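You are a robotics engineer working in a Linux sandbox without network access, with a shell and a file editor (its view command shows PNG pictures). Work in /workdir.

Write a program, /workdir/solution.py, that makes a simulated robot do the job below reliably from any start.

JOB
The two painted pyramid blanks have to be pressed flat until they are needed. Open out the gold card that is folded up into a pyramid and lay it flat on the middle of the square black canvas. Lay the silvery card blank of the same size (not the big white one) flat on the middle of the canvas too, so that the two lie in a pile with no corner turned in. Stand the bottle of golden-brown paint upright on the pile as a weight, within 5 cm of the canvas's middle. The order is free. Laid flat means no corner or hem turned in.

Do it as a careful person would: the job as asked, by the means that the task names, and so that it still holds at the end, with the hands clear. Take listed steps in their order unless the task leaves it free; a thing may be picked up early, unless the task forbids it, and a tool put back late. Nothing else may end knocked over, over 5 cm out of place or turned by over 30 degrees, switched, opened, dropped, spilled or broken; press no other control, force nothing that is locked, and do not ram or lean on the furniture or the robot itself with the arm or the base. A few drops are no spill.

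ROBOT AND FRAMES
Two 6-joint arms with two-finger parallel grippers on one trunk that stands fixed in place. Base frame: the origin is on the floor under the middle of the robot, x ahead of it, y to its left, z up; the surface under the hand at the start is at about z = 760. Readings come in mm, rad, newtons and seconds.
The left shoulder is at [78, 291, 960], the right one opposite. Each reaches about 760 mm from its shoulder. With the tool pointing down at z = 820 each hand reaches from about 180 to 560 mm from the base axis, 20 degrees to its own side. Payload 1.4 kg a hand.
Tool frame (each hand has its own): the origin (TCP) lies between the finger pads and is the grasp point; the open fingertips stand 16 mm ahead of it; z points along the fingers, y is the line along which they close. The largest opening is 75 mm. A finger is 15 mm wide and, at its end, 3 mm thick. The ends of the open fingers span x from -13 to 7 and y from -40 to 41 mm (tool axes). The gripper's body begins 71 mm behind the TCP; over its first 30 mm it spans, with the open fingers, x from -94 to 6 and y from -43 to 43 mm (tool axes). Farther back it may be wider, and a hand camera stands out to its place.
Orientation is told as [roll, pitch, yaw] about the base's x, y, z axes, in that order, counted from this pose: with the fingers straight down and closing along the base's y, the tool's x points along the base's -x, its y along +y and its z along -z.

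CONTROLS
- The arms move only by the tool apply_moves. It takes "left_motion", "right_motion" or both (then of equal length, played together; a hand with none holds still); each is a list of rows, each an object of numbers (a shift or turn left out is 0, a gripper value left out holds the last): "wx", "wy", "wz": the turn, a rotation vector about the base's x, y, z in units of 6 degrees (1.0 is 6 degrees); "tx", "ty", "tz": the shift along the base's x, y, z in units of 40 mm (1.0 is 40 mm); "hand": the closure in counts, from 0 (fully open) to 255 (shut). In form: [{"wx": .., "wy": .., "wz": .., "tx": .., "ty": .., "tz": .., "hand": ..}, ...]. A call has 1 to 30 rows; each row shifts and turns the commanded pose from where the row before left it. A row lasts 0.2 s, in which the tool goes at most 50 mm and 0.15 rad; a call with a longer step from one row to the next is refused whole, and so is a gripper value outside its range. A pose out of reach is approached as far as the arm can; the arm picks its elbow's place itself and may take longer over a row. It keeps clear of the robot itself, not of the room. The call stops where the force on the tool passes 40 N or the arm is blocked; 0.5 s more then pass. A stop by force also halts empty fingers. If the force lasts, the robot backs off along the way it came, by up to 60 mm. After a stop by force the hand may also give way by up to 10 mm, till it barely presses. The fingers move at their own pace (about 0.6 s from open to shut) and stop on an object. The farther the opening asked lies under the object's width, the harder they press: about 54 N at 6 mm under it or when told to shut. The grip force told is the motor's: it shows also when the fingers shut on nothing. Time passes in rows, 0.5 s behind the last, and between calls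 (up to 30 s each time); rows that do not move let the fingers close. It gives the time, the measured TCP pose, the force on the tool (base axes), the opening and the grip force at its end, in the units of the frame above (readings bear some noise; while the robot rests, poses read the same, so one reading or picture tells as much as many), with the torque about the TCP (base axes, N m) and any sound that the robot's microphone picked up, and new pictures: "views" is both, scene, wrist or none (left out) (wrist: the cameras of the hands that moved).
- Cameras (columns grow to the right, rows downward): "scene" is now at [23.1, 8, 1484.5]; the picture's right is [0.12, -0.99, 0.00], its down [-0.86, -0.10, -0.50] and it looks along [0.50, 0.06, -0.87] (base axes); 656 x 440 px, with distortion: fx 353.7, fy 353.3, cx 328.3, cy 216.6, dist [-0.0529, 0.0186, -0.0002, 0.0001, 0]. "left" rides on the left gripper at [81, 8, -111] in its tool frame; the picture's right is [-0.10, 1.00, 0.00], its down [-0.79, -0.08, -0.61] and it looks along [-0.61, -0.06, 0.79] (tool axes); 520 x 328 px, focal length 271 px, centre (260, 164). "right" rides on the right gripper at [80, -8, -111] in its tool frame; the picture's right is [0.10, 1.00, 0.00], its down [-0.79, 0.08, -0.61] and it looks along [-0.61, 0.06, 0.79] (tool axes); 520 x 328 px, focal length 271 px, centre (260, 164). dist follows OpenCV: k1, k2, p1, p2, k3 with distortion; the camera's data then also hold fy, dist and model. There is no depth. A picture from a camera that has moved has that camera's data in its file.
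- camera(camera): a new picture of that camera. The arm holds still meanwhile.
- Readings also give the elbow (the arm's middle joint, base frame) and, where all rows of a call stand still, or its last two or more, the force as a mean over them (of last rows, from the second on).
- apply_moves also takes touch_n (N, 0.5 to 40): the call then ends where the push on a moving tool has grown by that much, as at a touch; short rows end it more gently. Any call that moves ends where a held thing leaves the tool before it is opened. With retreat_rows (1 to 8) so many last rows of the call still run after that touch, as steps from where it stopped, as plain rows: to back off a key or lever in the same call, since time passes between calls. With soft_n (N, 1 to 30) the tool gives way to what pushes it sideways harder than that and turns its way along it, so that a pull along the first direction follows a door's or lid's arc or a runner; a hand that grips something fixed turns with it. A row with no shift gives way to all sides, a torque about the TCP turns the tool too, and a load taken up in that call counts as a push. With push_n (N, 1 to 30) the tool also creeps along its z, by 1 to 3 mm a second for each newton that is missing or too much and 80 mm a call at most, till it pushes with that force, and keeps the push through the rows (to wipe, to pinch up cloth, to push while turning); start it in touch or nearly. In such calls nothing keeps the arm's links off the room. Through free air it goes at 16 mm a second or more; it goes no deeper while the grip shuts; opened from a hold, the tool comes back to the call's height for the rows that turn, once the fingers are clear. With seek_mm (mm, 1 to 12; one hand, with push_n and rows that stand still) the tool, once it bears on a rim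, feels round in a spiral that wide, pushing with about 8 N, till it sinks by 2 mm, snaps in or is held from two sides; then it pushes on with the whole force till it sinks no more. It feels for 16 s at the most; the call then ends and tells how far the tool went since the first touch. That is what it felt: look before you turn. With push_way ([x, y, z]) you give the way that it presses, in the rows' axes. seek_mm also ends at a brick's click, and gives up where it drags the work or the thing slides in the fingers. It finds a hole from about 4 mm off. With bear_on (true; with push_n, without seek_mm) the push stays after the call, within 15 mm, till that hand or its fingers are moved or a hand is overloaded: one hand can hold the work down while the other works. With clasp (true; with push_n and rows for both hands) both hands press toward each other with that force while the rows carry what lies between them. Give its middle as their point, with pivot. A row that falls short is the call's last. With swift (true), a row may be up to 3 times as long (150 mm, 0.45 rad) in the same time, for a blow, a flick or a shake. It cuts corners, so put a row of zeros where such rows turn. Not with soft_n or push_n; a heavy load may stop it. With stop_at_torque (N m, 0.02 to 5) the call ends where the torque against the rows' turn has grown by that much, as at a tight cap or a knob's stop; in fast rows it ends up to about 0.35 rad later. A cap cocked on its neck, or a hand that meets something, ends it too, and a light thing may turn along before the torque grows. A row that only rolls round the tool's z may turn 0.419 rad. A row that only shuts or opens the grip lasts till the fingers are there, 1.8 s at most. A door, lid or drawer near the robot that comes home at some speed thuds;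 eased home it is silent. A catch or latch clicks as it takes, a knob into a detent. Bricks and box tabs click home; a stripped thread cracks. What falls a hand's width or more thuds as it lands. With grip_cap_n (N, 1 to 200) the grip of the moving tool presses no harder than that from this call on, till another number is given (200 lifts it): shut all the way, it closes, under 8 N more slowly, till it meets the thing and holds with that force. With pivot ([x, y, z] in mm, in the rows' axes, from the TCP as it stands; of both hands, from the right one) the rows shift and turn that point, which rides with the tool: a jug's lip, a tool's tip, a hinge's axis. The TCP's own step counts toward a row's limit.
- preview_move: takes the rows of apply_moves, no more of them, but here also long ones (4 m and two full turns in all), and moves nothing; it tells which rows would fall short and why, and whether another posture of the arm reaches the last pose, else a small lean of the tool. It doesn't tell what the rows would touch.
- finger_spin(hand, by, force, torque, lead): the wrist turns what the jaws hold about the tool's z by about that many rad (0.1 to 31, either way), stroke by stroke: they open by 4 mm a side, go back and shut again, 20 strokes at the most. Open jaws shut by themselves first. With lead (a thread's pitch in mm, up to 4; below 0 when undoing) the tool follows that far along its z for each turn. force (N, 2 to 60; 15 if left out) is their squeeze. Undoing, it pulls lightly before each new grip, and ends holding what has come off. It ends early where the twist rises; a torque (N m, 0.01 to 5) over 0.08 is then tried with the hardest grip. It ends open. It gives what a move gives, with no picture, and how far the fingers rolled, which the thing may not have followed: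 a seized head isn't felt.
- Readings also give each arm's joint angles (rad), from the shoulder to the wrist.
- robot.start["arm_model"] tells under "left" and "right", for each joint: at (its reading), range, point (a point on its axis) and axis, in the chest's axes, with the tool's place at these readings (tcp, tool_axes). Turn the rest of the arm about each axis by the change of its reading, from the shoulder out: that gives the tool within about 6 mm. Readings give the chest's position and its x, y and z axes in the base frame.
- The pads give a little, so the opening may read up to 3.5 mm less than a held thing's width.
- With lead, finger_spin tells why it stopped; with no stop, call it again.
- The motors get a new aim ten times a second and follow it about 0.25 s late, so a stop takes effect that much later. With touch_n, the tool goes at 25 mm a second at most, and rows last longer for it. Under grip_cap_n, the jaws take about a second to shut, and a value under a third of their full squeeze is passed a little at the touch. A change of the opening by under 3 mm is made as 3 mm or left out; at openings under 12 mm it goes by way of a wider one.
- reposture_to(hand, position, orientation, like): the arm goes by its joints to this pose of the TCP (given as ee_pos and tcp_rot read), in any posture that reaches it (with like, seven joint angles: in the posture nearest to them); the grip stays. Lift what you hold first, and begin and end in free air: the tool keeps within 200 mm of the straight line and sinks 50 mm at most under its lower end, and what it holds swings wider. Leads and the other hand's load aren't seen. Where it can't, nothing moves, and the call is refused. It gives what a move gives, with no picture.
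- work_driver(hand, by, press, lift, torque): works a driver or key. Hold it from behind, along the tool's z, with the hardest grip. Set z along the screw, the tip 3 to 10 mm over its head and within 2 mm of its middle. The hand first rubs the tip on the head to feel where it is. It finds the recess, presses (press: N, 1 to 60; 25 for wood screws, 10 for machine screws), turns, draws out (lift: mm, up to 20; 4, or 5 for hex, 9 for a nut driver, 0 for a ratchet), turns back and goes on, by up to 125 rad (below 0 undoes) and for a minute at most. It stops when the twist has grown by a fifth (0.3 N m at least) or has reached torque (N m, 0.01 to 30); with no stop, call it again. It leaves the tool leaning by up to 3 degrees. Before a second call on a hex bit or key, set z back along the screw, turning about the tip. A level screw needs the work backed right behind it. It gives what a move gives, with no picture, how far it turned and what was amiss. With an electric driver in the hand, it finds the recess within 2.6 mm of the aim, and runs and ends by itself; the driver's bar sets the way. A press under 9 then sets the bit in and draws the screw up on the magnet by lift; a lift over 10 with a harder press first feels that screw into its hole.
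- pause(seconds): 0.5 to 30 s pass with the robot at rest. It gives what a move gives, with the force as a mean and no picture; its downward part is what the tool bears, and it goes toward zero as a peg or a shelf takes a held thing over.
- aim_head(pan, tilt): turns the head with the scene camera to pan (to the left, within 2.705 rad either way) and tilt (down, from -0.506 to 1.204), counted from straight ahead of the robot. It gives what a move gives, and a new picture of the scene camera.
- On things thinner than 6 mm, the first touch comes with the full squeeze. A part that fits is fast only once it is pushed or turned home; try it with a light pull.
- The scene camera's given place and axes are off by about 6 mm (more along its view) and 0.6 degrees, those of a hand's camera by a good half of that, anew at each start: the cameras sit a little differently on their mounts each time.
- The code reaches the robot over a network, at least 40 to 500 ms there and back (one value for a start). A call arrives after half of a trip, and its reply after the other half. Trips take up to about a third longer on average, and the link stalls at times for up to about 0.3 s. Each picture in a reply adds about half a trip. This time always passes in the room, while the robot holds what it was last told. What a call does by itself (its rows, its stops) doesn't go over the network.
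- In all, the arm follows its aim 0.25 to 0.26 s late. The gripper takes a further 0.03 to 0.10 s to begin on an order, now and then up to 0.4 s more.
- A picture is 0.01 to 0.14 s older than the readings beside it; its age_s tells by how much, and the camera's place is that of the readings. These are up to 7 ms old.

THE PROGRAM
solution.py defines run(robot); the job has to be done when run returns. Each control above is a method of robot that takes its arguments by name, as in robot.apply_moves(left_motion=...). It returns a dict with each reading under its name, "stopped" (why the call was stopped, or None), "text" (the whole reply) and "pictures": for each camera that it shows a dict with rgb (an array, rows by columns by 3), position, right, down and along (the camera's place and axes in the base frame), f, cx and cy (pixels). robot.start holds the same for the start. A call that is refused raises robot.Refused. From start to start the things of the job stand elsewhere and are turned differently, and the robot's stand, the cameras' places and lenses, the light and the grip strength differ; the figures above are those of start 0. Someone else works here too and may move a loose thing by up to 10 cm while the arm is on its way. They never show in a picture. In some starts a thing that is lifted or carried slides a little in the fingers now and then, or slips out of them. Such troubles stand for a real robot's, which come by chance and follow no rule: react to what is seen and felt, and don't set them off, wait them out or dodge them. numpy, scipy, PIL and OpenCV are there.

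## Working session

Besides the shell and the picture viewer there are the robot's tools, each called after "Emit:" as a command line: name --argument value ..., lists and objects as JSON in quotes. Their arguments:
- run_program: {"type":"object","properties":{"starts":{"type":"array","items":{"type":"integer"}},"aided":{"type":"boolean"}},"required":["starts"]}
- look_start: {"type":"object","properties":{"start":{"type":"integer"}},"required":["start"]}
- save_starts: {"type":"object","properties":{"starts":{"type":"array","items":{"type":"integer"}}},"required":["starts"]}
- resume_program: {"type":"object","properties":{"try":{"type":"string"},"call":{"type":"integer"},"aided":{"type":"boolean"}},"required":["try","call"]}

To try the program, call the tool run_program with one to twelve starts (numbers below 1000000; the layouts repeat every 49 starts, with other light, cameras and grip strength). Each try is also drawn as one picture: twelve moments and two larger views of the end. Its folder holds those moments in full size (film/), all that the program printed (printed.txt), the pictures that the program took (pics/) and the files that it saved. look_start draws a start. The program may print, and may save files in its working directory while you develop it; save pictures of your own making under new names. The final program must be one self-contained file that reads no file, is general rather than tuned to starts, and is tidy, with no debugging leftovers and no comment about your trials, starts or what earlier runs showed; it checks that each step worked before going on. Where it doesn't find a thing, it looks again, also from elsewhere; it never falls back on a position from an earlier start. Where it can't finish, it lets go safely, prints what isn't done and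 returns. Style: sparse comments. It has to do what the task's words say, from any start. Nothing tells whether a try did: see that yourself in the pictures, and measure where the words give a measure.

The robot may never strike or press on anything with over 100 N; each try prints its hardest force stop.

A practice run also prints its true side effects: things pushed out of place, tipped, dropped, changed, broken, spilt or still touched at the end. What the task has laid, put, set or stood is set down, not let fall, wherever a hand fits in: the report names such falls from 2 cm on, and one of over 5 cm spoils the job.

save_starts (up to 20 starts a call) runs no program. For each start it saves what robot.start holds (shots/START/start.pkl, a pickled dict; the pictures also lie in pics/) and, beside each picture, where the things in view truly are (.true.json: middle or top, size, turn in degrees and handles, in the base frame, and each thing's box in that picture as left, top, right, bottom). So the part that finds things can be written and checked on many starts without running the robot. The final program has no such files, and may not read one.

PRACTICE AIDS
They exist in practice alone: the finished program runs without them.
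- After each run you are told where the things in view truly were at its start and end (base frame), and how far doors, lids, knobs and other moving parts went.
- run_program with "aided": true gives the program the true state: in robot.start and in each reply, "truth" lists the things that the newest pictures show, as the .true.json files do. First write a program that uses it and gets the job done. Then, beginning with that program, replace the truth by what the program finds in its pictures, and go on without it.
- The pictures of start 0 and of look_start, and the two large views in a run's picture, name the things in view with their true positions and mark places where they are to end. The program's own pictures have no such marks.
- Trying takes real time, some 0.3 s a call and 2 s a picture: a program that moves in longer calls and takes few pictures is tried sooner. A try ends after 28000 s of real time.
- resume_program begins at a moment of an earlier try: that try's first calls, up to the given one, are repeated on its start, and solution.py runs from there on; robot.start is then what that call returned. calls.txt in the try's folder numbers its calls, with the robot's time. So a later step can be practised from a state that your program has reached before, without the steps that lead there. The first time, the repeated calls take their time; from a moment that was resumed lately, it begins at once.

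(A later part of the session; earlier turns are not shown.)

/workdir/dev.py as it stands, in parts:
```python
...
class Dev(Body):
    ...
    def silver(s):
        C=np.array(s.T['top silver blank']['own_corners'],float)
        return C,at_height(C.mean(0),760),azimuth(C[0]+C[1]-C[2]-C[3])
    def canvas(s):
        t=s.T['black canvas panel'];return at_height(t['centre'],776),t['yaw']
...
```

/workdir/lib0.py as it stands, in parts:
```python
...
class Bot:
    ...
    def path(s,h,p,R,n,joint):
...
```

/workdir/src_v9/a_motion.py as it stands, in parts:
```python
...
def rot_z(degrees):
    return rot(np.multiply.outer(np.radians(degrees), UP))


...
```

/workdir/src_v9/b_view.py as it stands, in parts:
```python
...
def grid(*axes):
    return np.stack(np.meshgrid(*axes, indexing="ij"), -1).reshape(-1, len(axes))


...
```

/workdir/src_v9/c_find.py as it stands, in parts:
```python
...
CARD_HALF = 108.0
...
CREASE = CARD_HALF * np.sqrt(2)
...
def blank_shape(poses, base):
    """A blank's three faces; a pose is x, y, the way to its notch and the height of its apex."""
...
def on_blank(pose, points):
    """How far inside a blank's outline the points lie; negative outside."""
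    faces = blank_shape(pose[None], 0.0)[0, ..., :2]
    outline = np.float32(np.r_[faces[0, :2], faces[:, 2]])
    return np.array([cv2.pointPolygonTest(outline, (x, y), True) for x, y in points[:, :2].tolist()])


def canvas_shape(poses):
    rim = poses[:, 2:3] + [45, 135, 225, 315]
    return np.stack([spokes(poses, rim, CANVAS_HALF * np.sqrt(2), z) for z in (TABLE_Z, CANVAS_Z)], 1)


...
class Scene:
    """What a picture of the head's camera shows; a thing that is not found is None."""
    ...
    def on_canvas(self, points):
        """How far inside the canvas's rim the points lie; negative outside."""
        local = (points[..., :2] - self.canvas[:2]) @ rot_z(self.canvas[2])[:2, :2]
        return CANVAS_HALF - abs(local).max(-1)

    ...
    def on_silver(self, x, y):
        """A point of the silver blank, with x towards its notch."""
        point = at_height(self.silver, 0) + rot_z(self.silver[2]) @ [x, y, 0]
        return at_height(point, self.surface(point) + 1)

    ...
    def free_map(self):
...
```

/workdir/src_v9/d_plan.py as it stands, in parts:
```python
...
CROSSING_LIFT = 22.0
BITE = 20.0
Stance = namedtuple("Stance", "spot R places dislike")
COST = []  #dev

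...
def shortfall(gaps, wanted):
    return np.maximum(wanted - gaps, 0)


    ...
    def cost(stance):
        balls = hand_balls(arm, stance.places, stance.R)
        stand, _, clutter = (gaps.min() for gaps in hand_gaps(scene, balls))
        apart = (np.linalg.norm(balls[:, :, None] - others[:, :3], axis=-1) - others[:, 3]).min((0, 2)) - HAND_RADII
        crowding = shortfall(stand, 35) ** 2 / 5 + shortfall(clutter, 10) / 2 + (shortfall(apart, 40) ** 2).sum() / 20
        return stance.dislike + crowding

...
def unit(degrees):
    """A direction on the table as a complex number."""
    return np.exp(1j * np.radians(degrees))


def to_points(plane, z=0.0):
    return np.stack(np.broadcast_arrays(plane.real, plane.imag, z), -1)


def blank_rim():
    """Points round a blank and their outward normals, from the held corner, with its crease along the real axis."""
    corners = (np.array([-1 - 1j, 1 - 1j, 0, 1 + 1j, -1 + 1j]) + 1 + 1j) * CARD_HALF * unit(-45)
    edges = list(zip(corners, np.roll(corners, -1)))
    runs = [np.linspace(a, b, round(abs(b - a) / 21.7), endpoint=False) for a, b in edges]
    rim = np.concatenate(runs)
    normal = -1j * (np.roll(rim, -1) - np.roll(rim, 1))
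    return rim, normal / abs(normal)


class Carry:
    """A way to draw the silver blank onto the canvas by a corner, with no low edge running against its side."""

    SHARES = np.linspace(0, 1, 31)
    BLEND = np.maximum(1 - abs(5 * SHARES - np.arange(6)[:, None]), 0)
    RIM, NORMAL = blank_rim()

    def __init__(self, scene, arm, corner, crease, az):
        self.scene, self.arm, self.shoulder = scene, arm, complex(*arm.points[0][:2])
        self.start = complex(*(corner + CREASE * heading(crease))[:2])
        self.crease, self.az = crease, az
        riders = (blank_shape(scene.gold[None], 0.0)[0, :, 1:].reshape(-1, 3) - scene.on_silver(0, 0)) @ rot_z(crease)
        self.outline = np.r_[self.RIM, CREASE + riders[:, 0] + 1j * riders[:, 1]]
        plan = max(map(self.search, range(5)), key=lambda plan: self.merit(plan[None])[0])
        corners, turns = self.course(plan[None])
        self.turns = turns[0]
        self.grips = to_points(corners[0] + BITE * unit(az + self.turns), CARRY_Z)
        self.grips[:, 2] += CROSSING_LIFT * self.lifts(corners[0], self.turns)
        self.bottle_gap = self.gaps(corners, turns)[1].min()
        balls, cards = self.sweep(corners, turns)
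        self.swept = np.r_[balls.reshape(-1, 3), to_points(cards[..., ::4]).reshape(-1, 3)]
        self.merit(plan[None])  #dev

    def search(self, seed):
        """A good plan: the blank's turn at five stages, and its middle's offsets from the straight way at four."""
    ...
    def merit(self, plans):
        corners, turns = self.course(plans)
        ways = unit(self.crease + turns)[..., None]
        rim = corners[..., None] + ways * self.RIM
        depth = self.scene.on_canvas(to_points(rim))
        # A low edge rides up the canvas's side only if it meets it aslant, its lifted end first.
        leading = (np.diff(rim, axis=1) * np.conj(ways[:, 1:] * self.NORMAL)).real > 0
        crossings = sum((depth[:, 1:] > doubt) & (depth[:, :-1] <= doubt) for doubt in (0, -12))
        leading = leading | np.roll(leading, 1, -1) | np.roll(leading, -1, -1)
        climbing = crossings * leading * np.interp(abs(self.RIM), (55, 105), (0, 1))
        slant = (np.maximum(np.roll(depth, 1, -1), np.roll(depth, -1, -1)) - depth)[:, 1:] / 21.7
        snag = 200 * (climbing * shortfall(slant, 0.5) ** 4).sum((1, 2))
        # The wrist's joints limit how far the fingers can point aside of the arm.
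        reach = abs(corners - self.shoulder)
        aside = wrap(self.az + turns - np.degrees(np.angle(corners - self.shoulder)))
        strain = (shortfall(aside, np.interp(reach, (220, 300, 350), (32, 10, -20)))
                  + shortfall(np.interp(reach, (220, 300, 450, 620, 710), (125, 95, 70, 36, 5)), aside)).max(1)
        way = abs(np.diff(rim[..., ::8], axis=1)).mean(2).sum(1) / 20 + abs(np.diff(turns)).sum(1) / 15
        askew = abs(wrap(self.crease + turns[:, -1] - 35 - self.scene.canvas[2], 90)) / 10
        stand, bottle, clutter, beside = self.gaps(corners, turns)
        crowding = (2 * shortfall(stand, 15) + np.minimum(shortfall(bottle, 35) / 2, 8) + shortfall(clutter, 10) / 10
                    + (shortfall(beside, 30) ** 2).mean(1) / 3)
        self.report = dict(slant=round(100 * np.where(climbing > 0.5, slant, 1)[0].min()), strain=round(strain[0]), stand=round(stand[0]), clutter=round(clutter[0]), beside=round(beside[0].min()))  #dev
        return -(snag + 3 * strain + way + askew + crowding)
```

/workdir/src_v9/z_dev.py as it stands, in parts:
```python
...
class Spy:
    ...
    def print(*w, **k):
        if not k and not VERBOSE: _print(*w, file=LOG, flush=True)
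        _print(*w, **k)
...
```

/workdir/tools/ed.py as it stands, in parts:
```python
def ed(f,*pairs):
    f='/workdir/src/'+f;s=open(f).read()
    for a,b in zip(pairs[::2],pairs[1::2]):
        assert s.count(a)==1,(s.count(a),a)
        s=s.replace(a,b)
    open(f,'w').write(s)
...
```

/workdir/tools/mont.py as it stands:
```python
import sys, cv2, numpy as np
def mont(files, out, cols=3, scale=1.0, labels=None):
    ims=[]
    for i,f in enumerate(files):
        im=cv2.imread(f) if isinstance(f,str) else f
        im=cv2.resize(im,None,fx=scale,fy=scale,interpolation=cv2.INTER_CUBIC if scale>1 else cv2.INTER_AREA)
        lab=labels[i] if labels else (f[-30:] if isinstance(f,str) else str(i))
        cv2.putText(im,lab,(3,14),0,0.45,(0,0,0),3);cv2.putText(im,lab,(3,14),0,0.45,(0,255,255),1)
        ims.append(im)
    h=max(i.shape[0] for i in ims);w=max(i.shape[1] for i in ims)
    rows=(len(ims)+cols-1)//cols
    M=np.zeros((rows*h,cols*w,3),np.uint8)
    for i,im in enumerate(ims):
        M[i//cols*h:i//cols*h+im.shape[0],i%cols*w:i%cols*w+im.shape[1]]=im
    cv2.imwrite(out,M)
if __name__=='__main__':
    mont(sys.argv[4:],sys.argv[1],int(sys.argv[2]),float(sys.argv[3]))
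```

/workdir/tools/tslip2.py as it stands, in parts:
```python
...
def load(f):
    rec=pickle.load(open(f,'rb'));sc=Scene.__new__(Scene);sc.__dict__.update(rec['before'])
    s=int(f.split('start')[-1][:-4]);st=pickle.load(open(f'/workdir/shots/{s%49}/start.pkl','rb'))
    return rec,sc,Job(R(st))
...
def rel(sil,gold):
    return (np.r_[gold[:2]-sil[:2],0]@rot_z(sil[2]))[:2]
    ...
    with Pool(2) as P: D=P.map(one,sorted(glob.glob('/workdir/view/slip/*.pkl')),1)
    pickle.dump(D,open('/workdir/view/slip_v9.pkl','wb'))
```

```bash
cd /workdir && cat tools/ed.py && python - <<'E'
import sys; sys.path.insert(0,'tools')
from ed import ed
ed('d_plan.py',
'''BITE = 20.0
''','''BITE = 20.0
RIM_STEP = 21.7
''',
'''def blank_rim():
    """Points round a blank and their outward normals, from the held corner, with its crease along the real axis."""
    corners = (np.array([-1 - 1j, 1 - 1j, 0, 1 + 1j, -1 + 1j]) + 1 + 1j) * CARD_HALF * unit(-45)
    edges = list(zip(corners, np.roll(corners, -1)))
    runs = [np.linspace(a, b, round(abs(b - a) / 21.7), endpoint=False) for a, b in edges]
    rim = np.concatenate(runs)
    normal = -1j * (np.roll(rim, -1) - np.roll(rim, 1))
    return rim, normal / abs(normal)
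''','''def to_plane(points):
    return points[..., 0] + 1j * points[..., 1]


def rim_points(corners):
    """Evenly spaced points round an outline whose corners run anticlockwise."""
    edges = zip(corners, np.roll(corners, -1))
    return np.concatenate([np.linspace(a, b, round(abs(b - a) / RIM_STEP), endpoint=False) for a, b in edges])


def snag(rim, depth, lowness):
    """How badly a card's low edges butt against what they enter, by plan, moment and point of its rim.

    An edge rides up onto a thing only if it comes aslant, with its raised end first.
    """
    normal = -1j * (np.roll(rim, -1, -1) - np.roll(rim, 1, -1))[:, 1:]
    leading = (np.diff(rim, axis=1) * np.conj(normal)).real > 0
    leading = leading | np.roll(leading, 1, -1) | np.roll(leading, -1, -1)
    crossings = sum((depth[:, 1:] > doubt) & (depth[:, :-1] <= doubt) for doubt in (0, -12))
    slant = (np.maximum(np.roll(depth, 1, -1), np.roll(depth, -1, -1)) - depth)[:, 1:] / RIM_STEP
    return 200 * (crossings * leading * lowness * shortfall(slant, 0.5) ** 4).sum((1, 2))
''',
'''    RIM, NORMAL = blank_rim()
''','''    # The blank's rim from the held corner, with its crease along the real axis.
    RIM = rim_points(np.array([0, 2, 1 + 1j, 2 + 2j, 2j]) * CARD_HALF * unit(-45))
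''',
'''        riders = (blank_shape(scene.gold[None], 0.0)[0, :, 1:].reshape(-1, 3) - scene.on_silver(0, 0)) @ rot_z(crease)
        self.outline = np.r_[self.RIM, CREASE + riders[:, 0] + 1j * riders[:, 1]]
''','''        foot = rim_points(to_plane(blank_shape(scene.gold[None], 0.0)[0, :, 1]))
        rider = CREASE + (foot - to_plane(scene.silver)) * unit(-crease)
        self.outline = np.r_[self.RIM, rider[::5]]
        self.rims = ((self.RIM, np.interp(abs(self.RIM), (55, 105), (0, 1))),
                     (rider, np.interp(on_blank(scene.silver, to_points(foot)), (0, 30), (1, 0))))
''',
'''        rim = corners[..., None] + ways * self.RIM
        depth = self.scene.on_canvas(to_points(rim))
        # A low edge rides up the canvas's side only if it meets it aslant, its lifted end first.
        leading = (np.diff(rim, axis=1) * np.conj(ways[:, 1:] * self.NORMAL)).real > 0
        crossings = sum((depth[:, 1:] > doubt) & (depth[:, :-1] <= doubt) for doubt in (0, -12))
        leading = leading | np.roll(leading, 1, -1) | np.roll(leading, -1, -1)
        climbing = crossings * leading * np.interp(abs(self.RIM), (55, 105), (0, 1))
        slant = (np.maximum(np.roll(depth, 1, -1), np.roll(depth, -1, -1)) - depth)[:, 1:] / 21.7
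        snag = 200 * (climbing * shortfall(slant, 0.5) ** 4).sum((1, 2))
''','''        rims = [(corners[..., None] + ways * rim, lowness) for rim, lowness in self.rims]
        snags = [snag(rim, self.scene.on_canvas(to_points(rim)), lowness) for rim, lowness in rims]
''',
'''        way = abs(np.diff(rim[..., ::8], axis=1))''','''        way = abs(np.diff(rims[0][0][..., ::8], axis=1))''',
'''dict(slant=round(100 * np.where(climbing > 0.5, slant, 1)[0].min()), strain''','''dict(snag=(round(float(snags[0][0]), 1), round(float(snags[1][0]), 1)), strain''',
'''-(snag + 3 * strain''','''-(sum(snags) + 3 * strain''')
E
cat > /tmp/s5.py <<'E'
import sys;sys.path[:0]=['/workdir/tools','/workdir/src']
from tslip2 import *
D=pickle.load(open('/workdir/view/slip_v9.pkl','rb'));rows=[]
for r in D:
    b,a=r['before'],r['after']
    sc=Scene.__new__(Scene);sc.__dict__.update(b);crease=r['crease']
    foot = rim_points(to_plane(blank_shape(sc.gold[None], 0.0)[0, :, 1]))
    rider = CREASE + (foot - to_plane(sc.silver)) * unit(-crease)
    low=np.interp(on_blank(sc.silver, to_points(foot)), (0, 30), (1, 0))
    rim=(r['corners'][:,None]+unit(crease+r['turns'])[:,None]*rider)[None]
    slip=rel(a['silver'],a['gold'])-rel(b['silver'],b['gold'])
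    dep=sc.on_canvas(to_points(rim));s=snag(rim,dep,low)[0]
    per=[round(snag(rim,dep,low*(np.arange(len(low))==k))[0]) for k in range(len(low))]
    rows.append((s,f"{r['name'][9:]} slip {slip.round()} snag {s:.1f} "+str({k:p for k,p in enumerate(per) if p})))
for s,t in sorted(rows,reverse=True)[:22]: print(t)
print(len(foot),low.round(1))
E
python /tmp/s5.py
cat > /tmp/s6.py <<'E'
import sys,re;sys.path[:0]=['/workdir/tools','/workdir/src']
from tslip2 import *
nums=lambda t:np.array(re.findall(r'-?\d+\.?\d*',t),float)
def cases():
  for f in sorted(glob.glob('/workdir/runs/0[3-6]*/log.txt')):
    L=open(f).read().split('\n');look=None;pin=False;pend=None
    for l in L:
        m=re.search(r'LOOK can (\[.*?\]) sil (\[.*?\]|None) gold (\[.*?\]|None)',l)
        if m:
            look=[None if g=='None' else nums(g) for g in m.groups()];pin=False
            if pend: yield pend+(look,);pend=None
        elif l.startswith('pin '): pin=True
        elif l.startswith('slid') and pin and look[1] is not None: pend=(f.split('/')[-2],look,nums(l)[:3])
if __name__=='__main__':
  rows=[]
  for name,(can,sil,gold),way,after in cases():
    sc=Scene.__new__(Scene);sc.canvas=can;sc.silver=sil+[*can[:2],0,0];sc.gold=gold+[*can[:2],0,0]
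    F=blank_shape(sc.gold[None],0.0)[0];rim0=rim_points(to_plane(np.r_[F[0,:2],F[:,2]]))
    low=np.interp(abs(rim0-to_plane(sc.gold)),(70,105),(0,1))
    rim=(rim0+np.linspace(0,1,21)[:,None]*to_plane(way))[None]
    d=on_blank(sc.silver,to_points(rim).reshape(-1,3)).reshape(rim.shape)
    s1,s2=snag(rim,d,low)[0],snag(rim,sc.on_canvas(to_points(rim)),low)[0]
    res='sil None' if after[1] is None or after[2] is None else f"sil moved {(after[1]-sil)[:3]} gold err {(after[2]-gold)[:3]-way}"
    rows.append((s1+s2,f"{name} way {way[:2]} sil {s1:.0f} can {s2:.0f} -> {res}"))
  for s,t in sorted(rows,reverse=True): print(t)
E
python /tmp/s6.py
```

```text
def ed(f,*pairs):
    f='/workdir/src/'+f;s=open(f).read()
    for a,b in zip(pairs[::2],pairs[1::2]):
        assert s.count(a)==1,(s.count(a),a)
        s=s.replace(a,b)
    open(f,'w').write(s)
def cut(f,start,end,new):
    f='/workdir/src/'+f;s=open(f).read();i=s.index(start);j=s.index(end,i+1) if end else len(s)
    open(f,'w').write(s[:i]+new+s[j:])
060_start391 way [ -54. -182.] sil 0 can 444 -> sil None
060_start244 way [ -79. -143.] sil 52 can 125 -> sil None
051_start139 way [-14. -64.] sil 73 can 4 -> sil moved [-4.  5. -3.] gold err [ 1. 12. -7.]
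058_start101 way [-141.  -35.] sil 62 can 0 -> sil moved [-5.  3.  1.] gold err [10.  7.  7.]
060_start342 way [ -51. -143.] sil 38 can 0 -> sil None
033_start107 way [-103.  -14.] sil 0 can 18 -> sil moved [10.  9.  1.] gold err [36. 13.  2.]
044_start137 way [ 11. -64.] sil 11 can 1 -> sil moved [ 2.  6. -1.] gold err [-9. 10. -8.]
034_start108 way [-35. -43.] sil 6 can 0 -> sil moved [-18. -24. -10.] gold err [ 25.  21. -16.]
033_start109 way [-15. -45.] sil 0 can 5 -> sil moved [ 4.  2. -2.] gold err [  6.  10. -11.]
060_start293 way [  6. -49.] sil 0 can 3 -> sil moved [2. 4. 4.] gold err [4. 7. 2.]
038_start126 way [-48. -45.] sil 1 can 0 -> sil moved [-1.  3. -2.] gold err [ 5. -1. -1.]
034_start108 way [  7. -57.] sil 0 can 1 -> sil moved [  4. -25.  -6.] gold err [ 2. 35. -3.]
032_start100 way [-23. -12.] sil 1 can 0 -> sil moved [ 1.  4. -1.] gold err [7. 1. 0.]
041_start131 way [-13. -28.] sil 1 can 0 -> sil moved [-3.  1.  0.] gold err [ 4.  0. -3.]
058_start143 way [-46. -65.] sil 0 can 0 -> sil moved [-1.  6.  0.] gold err [ 6.  7. -5.]
032_start98 way [-32. -54.] sil 0 can 0 -> sil moved [0. 7. 1.] gold err [11. 10.  1.]
060_start342 way [ -10. -130.] sil 0 can 0 -> sil None
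041_start130 way [-47. -52.] sil 0 can 0 -> sil moved [-1.  6.  0.] gold err [ 6.  8. -3.]
038_start135 way [-40. -60.] sil 0 can 0 -> sil moved [ 5.  7. -1.] gold err [18.  6. 10.]
051_start144 way [-70. -57.] sil 0 can 0 -> sil moved [4. 6. 0.] gold err [ 4.  9. -8.]
038_start124 way [-10. -36.] sil 0 can 0 -> sil moved [-6.  3.  1.] gold err [5. 3. 1.]
034_start108 way [-18. -59.] sil 0 can 0 -> sil moved [ -5. -25. -12.] gold err [ 19.  29. -12.]
051_start142 way [-67. -33.] sil 0 can 0 -> sil moved [3. 9. 0.] gold err [ 9. 11. -4.]
058_start98 way [-57. -75.] sil 0 can 0 -> sil moved [4. 9. 0.] gold err [15. 16.  2.]
058_start131 way [-18. -58.] sil 0 can 0 -> sil moved [6. 3. 0.] gold err [  1.  12. -13.]
058_start123 way [-27. -55.] sil 0 can 0 -> sil moved [-3.  3. -1.] gold err [ 0.  6. -7.]
058_start110 way [  8. -46.] sil 0 can 0 -> sil moved [ 3.  1. -1.] gold err [-5.  1. -2.]
051_start146 way [ -8. -36.] sil 0 can 0 -> sil moved [-4.  5.  0.] gold err [3. 6. 0.]
051_start145 way [-21. -50.] sil 0 can 0 -> sil moved [-4.  1. -1.] gold err [-5.  9. -9.]
051_start143 way [-13. -53.] sil 0 can 0 -> sil moved [-3.  6.  0.] gold err [ 1. 13. -9.]
044_start139 way [-19. -60.] sil 0 can 0 -> sil moved [0. 7. 0.] gold err [ 4. 15. -5.]
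044_start136 way [ -4. -30.] sil 0 can 0 -> sil moved [-5.  2.  0.] gold err [ 0.  7. -5.]
041_start135 way [-31. -65.] sil 0 can 0 -> sil moved [3. 6. 0.] gold err [ 3. 12. -5.]
041_start134 way [-18. -42.] sil 0 can 0 -> sil moved [4. 5. 1.] gold err [ 6. 20. -8.]
041_start133 way [ -8. -35.] sil 0 can 0 -> sil moved [4. 3. 1.] gold err [ 4. 15. -6.]
041_start132 way [-46. -41.] sil 0 can 0 -> sil moved [4. 9. 1.] gold err [  8.  26. -14.]
041_start128 way [ -8. -52.] sil 0 can 0 -> sil moved [ 2.  6. -1.] gold err [ 8. 12. -2.]
041_start120 way [-26. -45.] sil 0 can 0 -> sil moved [-5.  8. -4.] gold err [  2.   9. -11.]
038_start129 way [ -8. -51.] sil 0 can 0 -> sil moved [ 0.  7. -4.] gold err [-9. 14. -8.]
038_start127 way [ -8. -34.] sil 0 can 0 -> sil moved [1. 5. 0.] gold err [  2.  11. -10.]
038_start123 way [-27. -53.] sil 0 can 0 -> sil moved [ 1.  7. -1.] gold err [  3.  12. -10.]
038_start122 way [ -1. -36.] sil 0 can 0 -> sil moved [-3.  2. -2.] gold err [ 0.  3. -1.]
038_start121 way [ -7. -42.] sil 0 can 0 -> sil moved [-1.  7.  0.] gold err [-1.  7. -3.]
038_start120 way [-23. -46.] sil 0 can 0 -> sil None
037_start108 way [ 12. -57.] sil 0 can 0 -> sil moved [2. 3. 0.] gold err [ -9.   8. -17.]
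034_start125 way [-15. -28.] sil 0 can 0 -> sil moved [-3.  7.  1.] gold err [ 6. 11.  0.]
034_start120 way [-23. -41.] sil 0 can 0 -> sil moved [ 0. -6. -1.] gold err [ 1.  0. -2.]
034_start119 way [-24. -40.] sil 0 can 0 -> sil moved [ 2. -4. -3.] gold err [ 2.  5. -7.]
034_start118 way [-12. -28.] sil 0 can 0 -> sil moved [-3.  1. -1.] gold err [ 3.  5. -4.]
034_start116 way [-27. -35.] sil 0 can 0 -> sil moved [-1.  1. -4.] gold err [ 6.  8. -7.]
034_start115 way [-36. -31.] sil 0 can 0 -> sil moved [3. 6. 0.] gold err [10. 10. -5.]
034_start114 way [-15. -25.] sil 0 can 0 -> sil moved [ 1. -1. -3.] gold err [ 5.  9. -4.]
034_start111 way [-23. -22.] sil 0 can 0 -> sil moved [ 1.  4. -1.] gold err [ 8.  6. -3.]
034_start108 way [-44. -43.] sil 0 can 0 -> sil moved [  1. -15. -11.] gold err [ 27.  19. -23.]
034_start108 way [-28. -57.] sil 0 can 0 -> sil moved [-15. -23. -13.] gold err [ 28.  28. -14.]
034_start108 way [-15. -62.] sil 0 can 0 -> sil moved [ -9. -32. -12.] gold err [ 15.  29. -10.]
034_start108 way [ 12. -58.] sil 0 can 0 -> sil moved [  0. -38.  -8.] gold err [-10.  21.  -4.]
034_start108 way [  0. -58.] sil 0 can 0 -> sil moved [  2. -20. -15.] gold err [13. 38. -9.]
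033_start113 way [-37.  -3.] sil 0 can 0 -> sil moved [0. 5. 0.] gold err [9. 7. 0.]
033_start111 way [-30.  -9.] sil 0 can 0 -> sil moved [ 0.  6. -2.] gold err [ 6.  9. -1.]
033_start108 way [  2. -59.] sil 0 can 0 -> sil moved [-1.  3. -1.] gold err [-2.  2.  1.]
032_start117 way [-19. -38.] sil 0 can 0 -> sil moved [5. 5. 0.] gold err [ 8. 10. -2.]
032_start110 way [ 11. -35.] sil 0 can 0 -> sil moved [-1. -1.  1.] gold err [-11.   0.  -8.]
032_start103 way [-26. -51.] sil 0 can 0 -> sil moved [ 2. -2. -6.] gold err [  6.  14. -12.]Traceback (most recent call last):
  File "/tmp/s5.py", line 11, in <module>
    slip=rel(a['silver'],a['gold'])-rel(b['silver'],b['gold'])
         ~~~^^^^^^^^^^^^^^^^^^^^^^^
  File "/workdir/tools/tslip2.py", line 17, in rel
    return (np.r_[gold[:2]-sil[:2],0]@rot_z(sil[2]))[:2]
                           ~~~^^^^
TypeError: 'NoneType' object is not subscriptable
```

```bash
cd /workdir && sed -i "s/    b,a=r\['before'\],r\['after'\]/    b,a=r['before'],r['after']\n    if a['silver'] is None: continue/" /tmp/s5.py && python /tmp/s5.py
cat > /tmp/s7.py <<'E'
import sys;sys.path[:0]=['/workdir/tools','/workdir/src','/tmp']
from s6 import *
from mont import mont
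ims=[];labs=[]
for name,(can,sil,gold),way,after in cases():
    sc=Scene.__new__(Scene);sc.canvas=can;sc.silver=sil+[*can[:2],0,0];sc.gold=gold+[*can[:2],0,0]
    F=blank_shape(sc.gold[None],0.0)[0];rim0=rim_points(to_plane(np.r_[F[0,:2],F[:,2]]))
    low=np.interp(abs(rim0-to_plane(sc.gold)),(70,105),(0,1))
    w=to_plane(way);vias=w/2+to_plane(grid(*[np.arange(-120,121,15.)]*2))
    sh=np.linspace(0,1,13)
    P=np.c_[vias[:,None]*sh,vias[:,None]+(w-vias[:,None])*sh[1:]]
    rim=rim0+P[...,None]
    d=on_blank(sc.silver,to_points(rim).reshape(-1,3)).reshape(rim.shape)
    s1,s2=snag(rim,d,low),snag(rim,sc.on_canvas(to_points(rim)),low)
    L=abs(vias)+abs(w-vias)-abs(w);cost=s1+s2+L/4+abs(vias-w/2)/100;k=cost.argmin();m=len(vias)//2
    if k!=m:
        print(name,way[:2],f'straight {s1[m]:.0f} {s2[m]:.0f} via {vias[k]:.0f} extra {L[k]:.0f} -> {s1[k]:.0f} {s2[k]:.0f}')
        im=np.full((420,420,3),255,np.uint8);px=lambda z:np.int32(np.c_[240-(z.imag-can[1])*.7,250-(z.real-can[0])*.7])
        cv2.fillConvexPoly(im,px(to_plane(canvas_shape(sc.canvas[None])[0,0])),(120,120,120))
        S=blank_shape(sc.silver[None],0.0)[0];cv2.fillPoly(im,[px(to_plane(np.r_[S[0,:2],S[:,2]]))],(200,200,200))
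        for z,c in((0,(0,160,220)),(vias[k],(255,0,0)),(w,(0,160,0))): cv2.polylines(im,[px(rim0+z)],True,c,1)
        ims.append(im);labs.append(name)
mont(ims,'/workdir/view/a.png',4,1,labs)
E
time python /tmp/s7.py
```

```text
186 slip [ 5. -2.] snag 902.4 {0: 369, 19: 533}
153 slip [4. 1.] snag 836.3 {0: 479, 19: 358}
163 slip [-6. -2.] snag 816.3 {0: 576, 19: 240}
155 slip [27. -0.] snag 727.7 {0: 514, 19: 214}
159 slip [12.  6.] snag 661.2 {0: 524, 19: 138}
148 slip [-2.  4.] snag 617.1 {0: 424, 19: 193}
151 slip [29.  2.] snag 612.8 {0: 610, 19: 3}
191 slip [17. 13.] snag 582.6 {0: 583}
134 slip [6. 3.] snag 525.0 {0: 353, 19: 172}
167 slip [-25.  -4.] snag 506.9 {0: 403, 19: 104}
178 slip [ 9. -1.] snag 499.2 {0: 496, 19: 3}
180 slip [-15. -13.] snag 488.4 {0: 353, 19: 135}
154 slip [35. -4.] snag 482.3 {0: 479, 19: 3}
164 slip [10.  8.] snag 474.9 {0: 363, 19: 112}
168 slip [41. 13.] snag 472.9 {0: 473}
194 slip [-11.  -2.] snag 469.7 {0: 396, 19: 73}
293 slip [17. 18.] snag 455.4 {0: 455}
170 slip [12.  9.] snag 453.6 {0: 448, 19: 6}
162 slip [ 1. -1.] snag 431.8 {0: 432}
176 slip [24.  3.] snag 415.0 {0: 415}
183 slip [8. 6.] snag 414.1 {0: 315, 19: 99}
187 slip [-1. -2.] snag 408.1 {0: 355, 19: 53}
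30 [0.4 0.  0.  0.  0.  0.4 0.7 1.  1.  1.  1.  1.  1.  1.  1.  1.  1.  1.  0.6 1.  1.  1.  1.  0.6 0.1 0.  0.  0.  0.  0. ]
033_start107 [-103.  -14.] straight 0 18 via -22+23j extra 17 -> 0 0
033_start109 [-15. -45.] straight 0 5 via -22-38j extra 7 -> 0 2
034_start108 [-35. -43.] straight 7 0 via -32-6j extra 14 -> 0 0
038_start126 [-48. -45.] straight 1 0 via -39-22j extra 3 -> 0 0
044_start137 [ 11. -64.] straight 11 1 via -10-62j extra 18 -> 0 0
051_start139 [-14. -64.] straight 76 4 via -7-17j extra 0 -> 0 4
058_start101 [-141.  -35.] straight 27 0 via -40-2j extra 1 -> 2 0
060_start244 [ -79. -143.] straight 52 125 via -84+18j extra 85 -> 0 0
060_start342 [ -51. -143.] straight 36 0 via -40-12j extra 22 -> 1 0
060_start391 [ -54. -182.] straight 0 353 via -42-1j extra 34 -> 0 7
real	0m18.586s
user	0m16.964s
sys	0m1.563s
```

View /workdir/view/a.png

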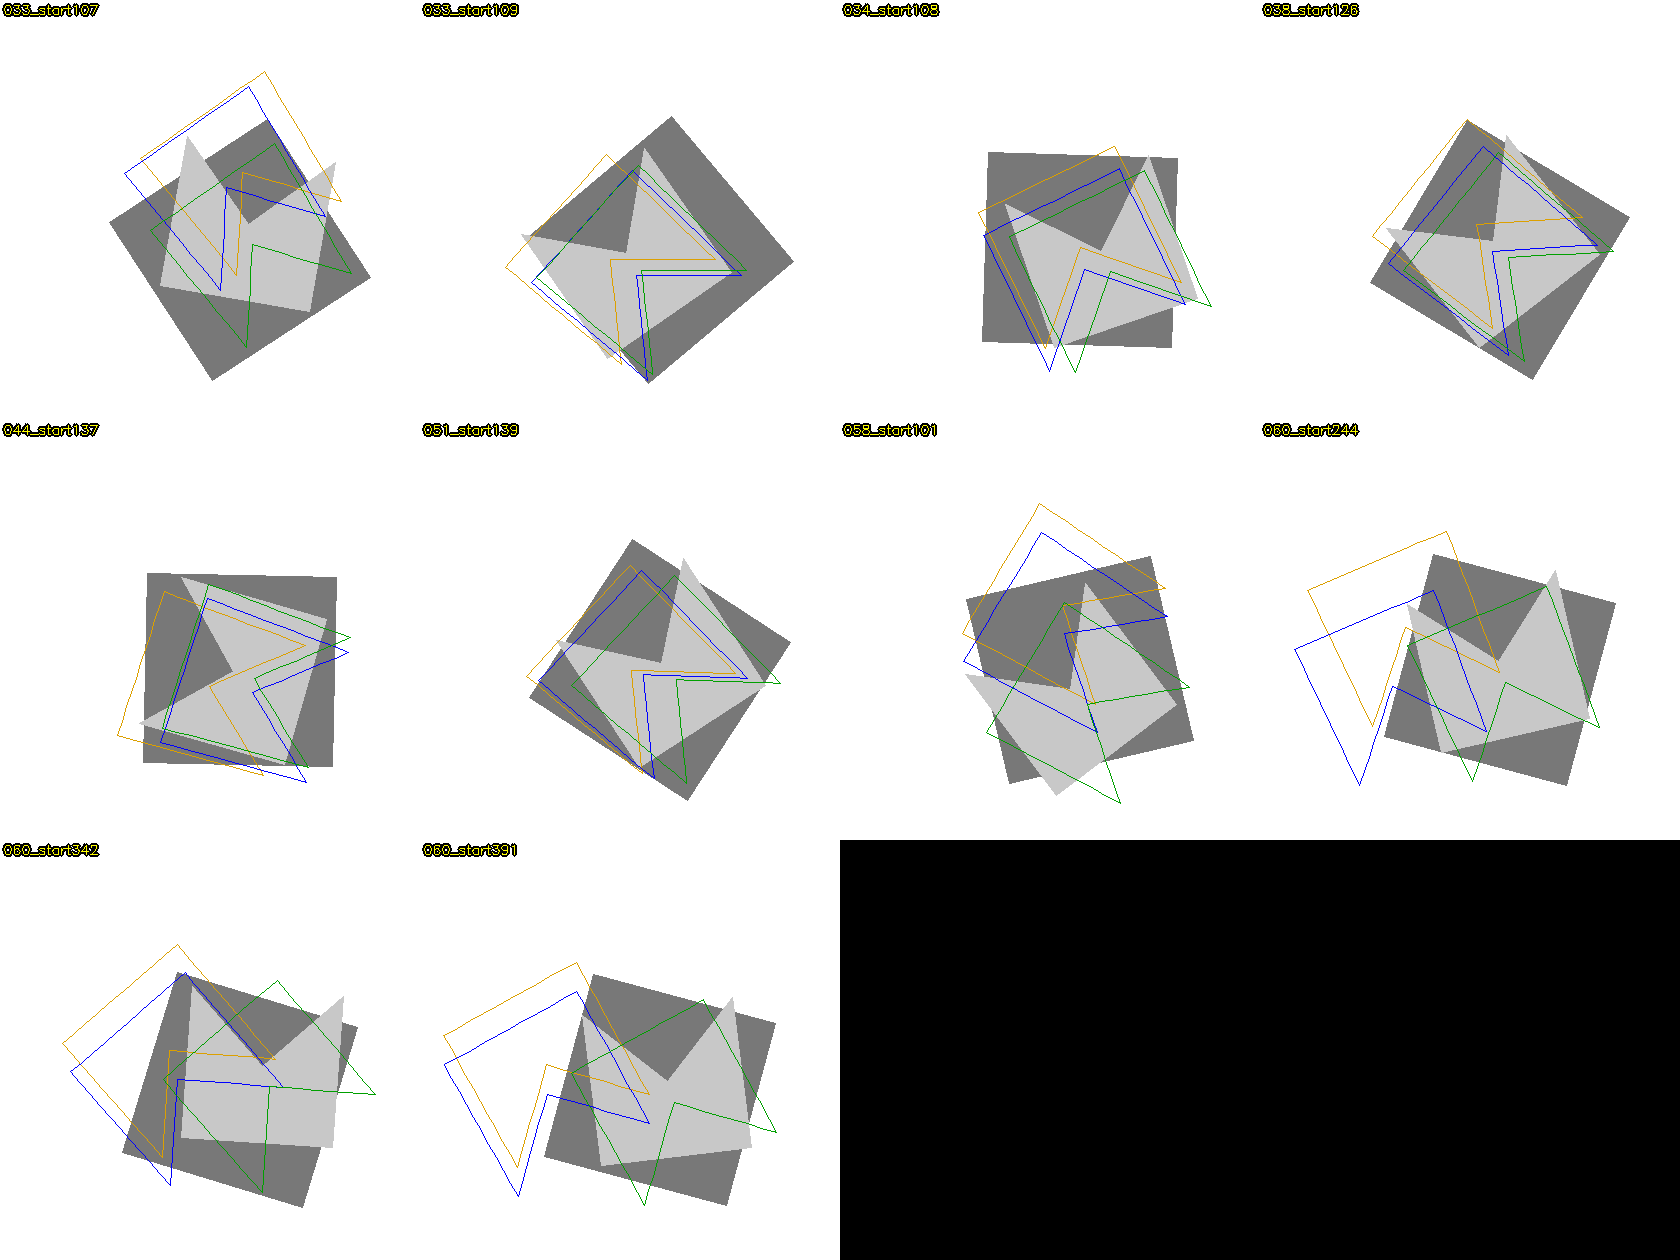

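```bash
cd /workdir && python - <<'E'
import sys; sys.path.insert(0,'tools')
from ed import ed
ed('d_plan.py',
'''        self.rims = ((self.RIM, np.interp(abs(self.RIM), (55, 105), (0, 1))),
                     (rider, np.interp(on_blank(scene.silver, to_points(foot)), (0, 30), (1, 0))))
''','''        over_notch = (on_blank(scene.silver, to_points(foot)) < 5) & (abs(rider) > CREASE) & (abs(rider) < 260)
        self.rims = (self.RIM, np.interp(abs(self.RIM), (55, 105), (0, 1))), (rider, over_notch)
''')
E
sed -i 's/    low=np.interp(on_blank.*/    low=(on_blank(sc.silver, to_points(foot)) < 5) \& (abs(rider) > CREASE) \& (abs(rider) < 260)/; s/low.round(1)/low*1/' /tmp/s5.py; python /tmp/s5.py
sed -i "s#pickle.dump(D,open('/workdir/view/slip_v9.pkl','wb'))#pickle.dump(D,open('/workdir/view/slip_'+sys.argv[1]+'.pkl','wb'))#" tools/tslip2.py; time python tools/tslip2.py v10
cat > /tmp/s8.py <<'E'
import pickle,numpy as np,sys
A,B=(pickle.load(open(f'/workdir/view/slip_{v}.pkl','rb')) for v in sys.argv[1:3])
for a,b in zip(A,B):
    dt=abs(a['turns']-b['turns']).max();dp=abs(a['corners']-b['corners']).max()
    if dt>8 or dp>20 or sum(b['report']['snag'])>1: print(a['name'][9:],'L',int(a['name'][9:])%49,f'dp {dp:.0f}',(a['turns'][::6]+a['crease']).round().astype(int),(b['turns'][::6]+b['crease']).round().astype(int),list(a['report'].values()),list(b['report'].values()))
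E
python /tmp/s8.py v9 v10
```

```text
195 slip [ 35. 106.] snag 310.7 {7: 9, 8: 10, 9: 9, 11: 282}
391 slip [ 58. 132.] snag 268.3 {7: 8, 8: 8, 9: 4, 11: 248}
244 slip [51. 82.] snag 21.5 {7: 14, 8: 7}
158 slip [ 7. 12.] snag 20.7 {11: 21}
342 slip [31. 79.] snag 17.0 {7: 11, 8: 6}
178 slip [ 9. -1.] snag 0.0 {}
293 slip [17. 18.] snag 0.0 {}
194 slip [-11.  -2.] snag 0.0 {}
193 slip [17. 14.] snag 0.0 {}
192 slip [ 4. 12.] snag 0.0 {}
191 slip [17. 13.] snag 0.0 {}
190 slip [-27.  -8.] snag 0.0 {}
189 slip [-17.   0.] snag 0.0 {}
188 slip [13.  3.] snag 0.0 {}
187 slip [-1. -2.] snag 0.0 {}
186 slip [ 5. -2.] snag 0.0 {}
185 slip [ 5. -3.] snag 0.0 {}
184 slip [3. 9.] snag 0.0 {}
183 slip [8. 6.] snag 0.0 {}
182 slip [21. 17.] snag 0.0 {}
181 slip [13. 16.] snag 0.0 {}
180 slip [-15. -13.] snag 0.0 {}
30 [0 0 0 0 0 0 0 1 1 1 1 1 1 1 1 1 1 0 0 0 0 0 0 0 0 0 0 0 0 0]
128 L 30 dp 65 [31 16 22 34 55 84] [31 27 16 23 48 82] [-1, 0, 31, 105, 22] [(20.1, 0.0), 0, 23, 112, 22]
130 L 32 dp 25 [31 34 35 41 59 72] [31 32 34 42 55 72] [42, 0, 15, 72, 23] [(0.0, 0.0), 0, 15, 72, 23]
132 L 34 dp 57 [31 20 21 31 38 63] [31 19 22 30 44 63] [36, 0, 15, 138, 17] [(0.3, 0.0), 0, 16, 137, 17]
149 L 2 dp 0 [30 15 16 23 45 65] [30 15 16 23 45 65] [32, 0, 17, 201, 23] [(1.7, 0.0), 0, 17, 201, 23]
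151 L 4 dp 73 [ 30  18  42  73  85 105] [ 30  25  18  42  75 107] [22, 0, 37, 73, 19] [(1.3, 0.0), 0, 35, 78, 19]
152 L 5 dp 23 [31 21 20 27 45 59] [31 20 20 27 43 59] [38, 0, 15, 169, 31] [(0.3, 0.0), 0, 15, 169, 31]
154 L 7 dp 80 [ 30  23  23  67  91 112] [ 30  23  62  86  92 106] [35, 0, 46, 105, 21] [(0.6, 0.0), 0, 45, 86, 21]
156 L 9 dp 22 [30 38 46 55 65 73] [30 38 46 55 66 73] [41, 0, 15, 57, 22] [(0.0, 0.0), 0, 16, 57, 22]
158 L 11 dp 75 [75 74 74 72 72 70] [75 75 75 75 73 71] [51, 0, 100, -40, 19] [(0.0, 0.0), 0, 98, -41, 19]
159 L 12 dp 39 [ 30  23  23  45  87 107] [ 30  26  22  39  81 110] [38, 0, 16, 110, 20] [(0.5, 0.0), 0, 16, 118, 20]
162 L 15 dp 0 [31 25 17 36 65 66] [31 25 17 36 65 66] [28, 0, 16, 148, 21] [(1.1, 0.0), 0, 16, 148, 21]
164 L 17 dp 51 [31 21 19 23 44 64] [31 18 21 37 49 65] [34, 0, 16, 206, 30] [(1.1, 0.0), 0, 16, 200, 30]
170 L 23 dp 17 [ 30  18  23  58  76 103] [30 19 23 67 84 96] [19, 0, 39, 119, 24] [(6.4, 0.0), 0, 37, 104, 24]
171 L 24 dp 52 [30 19 37 65 80 91] [30 24 56 81 84 91] [55, 0, 15, 46, 22] [(0.4, 0.0), 0, 15, 46, 22]
174 L 27 dp 67 [30 23 31 50 56 65] [30 24 24 28 51 65] [37, 0, 15, 160, 22] [(0.4, 0.0), 0, 15, 160, 22]
175 L 28 dp 115 [31 18 20 48 60 93] [31 30 41 70 84 93] [63, 0, 83, 111, 26] [(1.0, 0.0), 0, 55, 111, 26]
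176 L 29 dp 0 [30 16 19 42 72 92] [30 16 19 42 72 92] [24, 0, 130, 108, 28] [(3.2, 0.0), 0, 130, 108, 28]
177 L 30 dp 71 [31 16 21 42 65 88] [31 29 16 20 40 92] [0, 0, 60, 121, 21] [(20.0, 0.0), 0, 49, 110, 21]
178 L 31 dp 39 [ 29  27  16  19  55 109] [ 29  24  14  19  62 102] [23, 0, 15, 172, 19] [(10.6, 0.0), 0, 15, 166, 19]
186 L 39 dp 77 [ 30  22  21  62  81 108] [ 30  23  22  22  62 107] [39, 0, 16, 103, 20] [(0.6, 0.0), 0, 16, 102, 20]
187 L 40 dp 25 [29 35 47 59 78 81] [29 38 40 53 67 81] [43, 0, 15, 72, 22] [(0.0, 0.0), 0, 15, 73, 22]
190 L 43 dp 82 [32 34 39 47 66 81] [32 34 37 41 57 81] [41, 0, 16, 45, 24] [(0.1, 0.0), 0, 15, 46, 24]
191 L 44 dp 60 [30 25 40 44 54 65] [30 22 27 49 60 65] [34, 0, 15, 149, 13] [(1.0, 0.0), 0, 15, 149, 13]
192 L 45 dp 39 [30 14 23 39 49 85] [30 14 22 29 53 88] [54, 0, 47, 103, 22] [(0.5, 0.0), 0, 50, 100, 22]
193 L 46 dp 21 [30 27 27 35 52 64] [30 27 27 38 52 64] [37, 0, 15, 174, 40] [(0.4, 0.0), 0, 15, 174, 40]
195 L 48 dp 141 [75 62 53 53 52 53] [ 75  83  88  90  94 100] [38, 0, 16, -12, 25] [(0.0, 0.0), 0, 177, -47, 25]
244 L 48 dp 124 [75 61 51 49 49 51] [75 78 83 85 87 88] [42, 0, 15, -1, 22] [(0.0, 0.0), 0, 127, -51, 22]
342 L 48 dp 56 [76 68 60 50 46 45] [76 71 68 54 46 45] [43, 0, 16, -10, 24] [(0.0, 0.0), 0, 17, -10, 24]
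391 L 48 dp 152 [75 64 55 51 50 51] [ 75  79  84  87  92 100] [36, 0, 15, -7, 22] [(0.0, 0.0), 0, 179, -52, 22]
real	5m44.038s
user	10m58.789s
sys	0m13.563s
```

```bash
cd /workdir && cat > /tmp/s9.py <<'E'
import sys;sys.path[:0]=['/workdir/tools','/workdir/src']
from tslip2 import *
from mont import mont
ims=[];labs=[]
for v in sys.argv[1].split(','):
  for r in pickle.load(open(f'/workdir/view/slip_{v}.pkl','rb')):
    if r['name'][9:] not in sys.argv[2:]: continue
    sc=Scene.__new__(Scene);sc.__dict__.update(r['before']);can=sc.canvas
    im=np.full((480,480,3),255,np.uint8);px=lambda z:np.int32(np.c_[330-(z.imag-can[1])*.62,280-(z.real-can[0])*.62])
    g=grid(np.arange(0,1100,5.0),np.arange(-800,800,5.0))[sc.free_map.ravel()==0]
    for p in px(to_plane(g)): cv2.circle(im,p,2,(200,230,200),-1)
    cv2.fillConvexPoly(im,px(to_plane(canvas_shape(can[None])[0,0])),(190,190,190))
    foot=to_plane(blank_shape(sc.gold[None],0.0)[0,:,1]);rider=CREASE+(foot-to_plane(sc.silver))*unit(-r['crease'])
    for i in range(0,31,5):
        w=unit(r['crease']+r['turns'][i]);cv2.polylines(im,[px(r['corners'][i]+w*Carry.RIM)],True,(255-8*i,0,0));cv2.polylines(im,[px(r['corners'][i]+w*rider)],True,(0,140,255-3*i))
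    cv2.polylines(im,[px(r['corners'])],False,(0,0,0),2);ims.append(im);labs.append(v+' '+r['name'])
mont(ims,'/workdir/view/a.png',4,1,labs)
E
python /tmp/s9.py v9,v10 342 244 158 177
```

```text
(no output)
```

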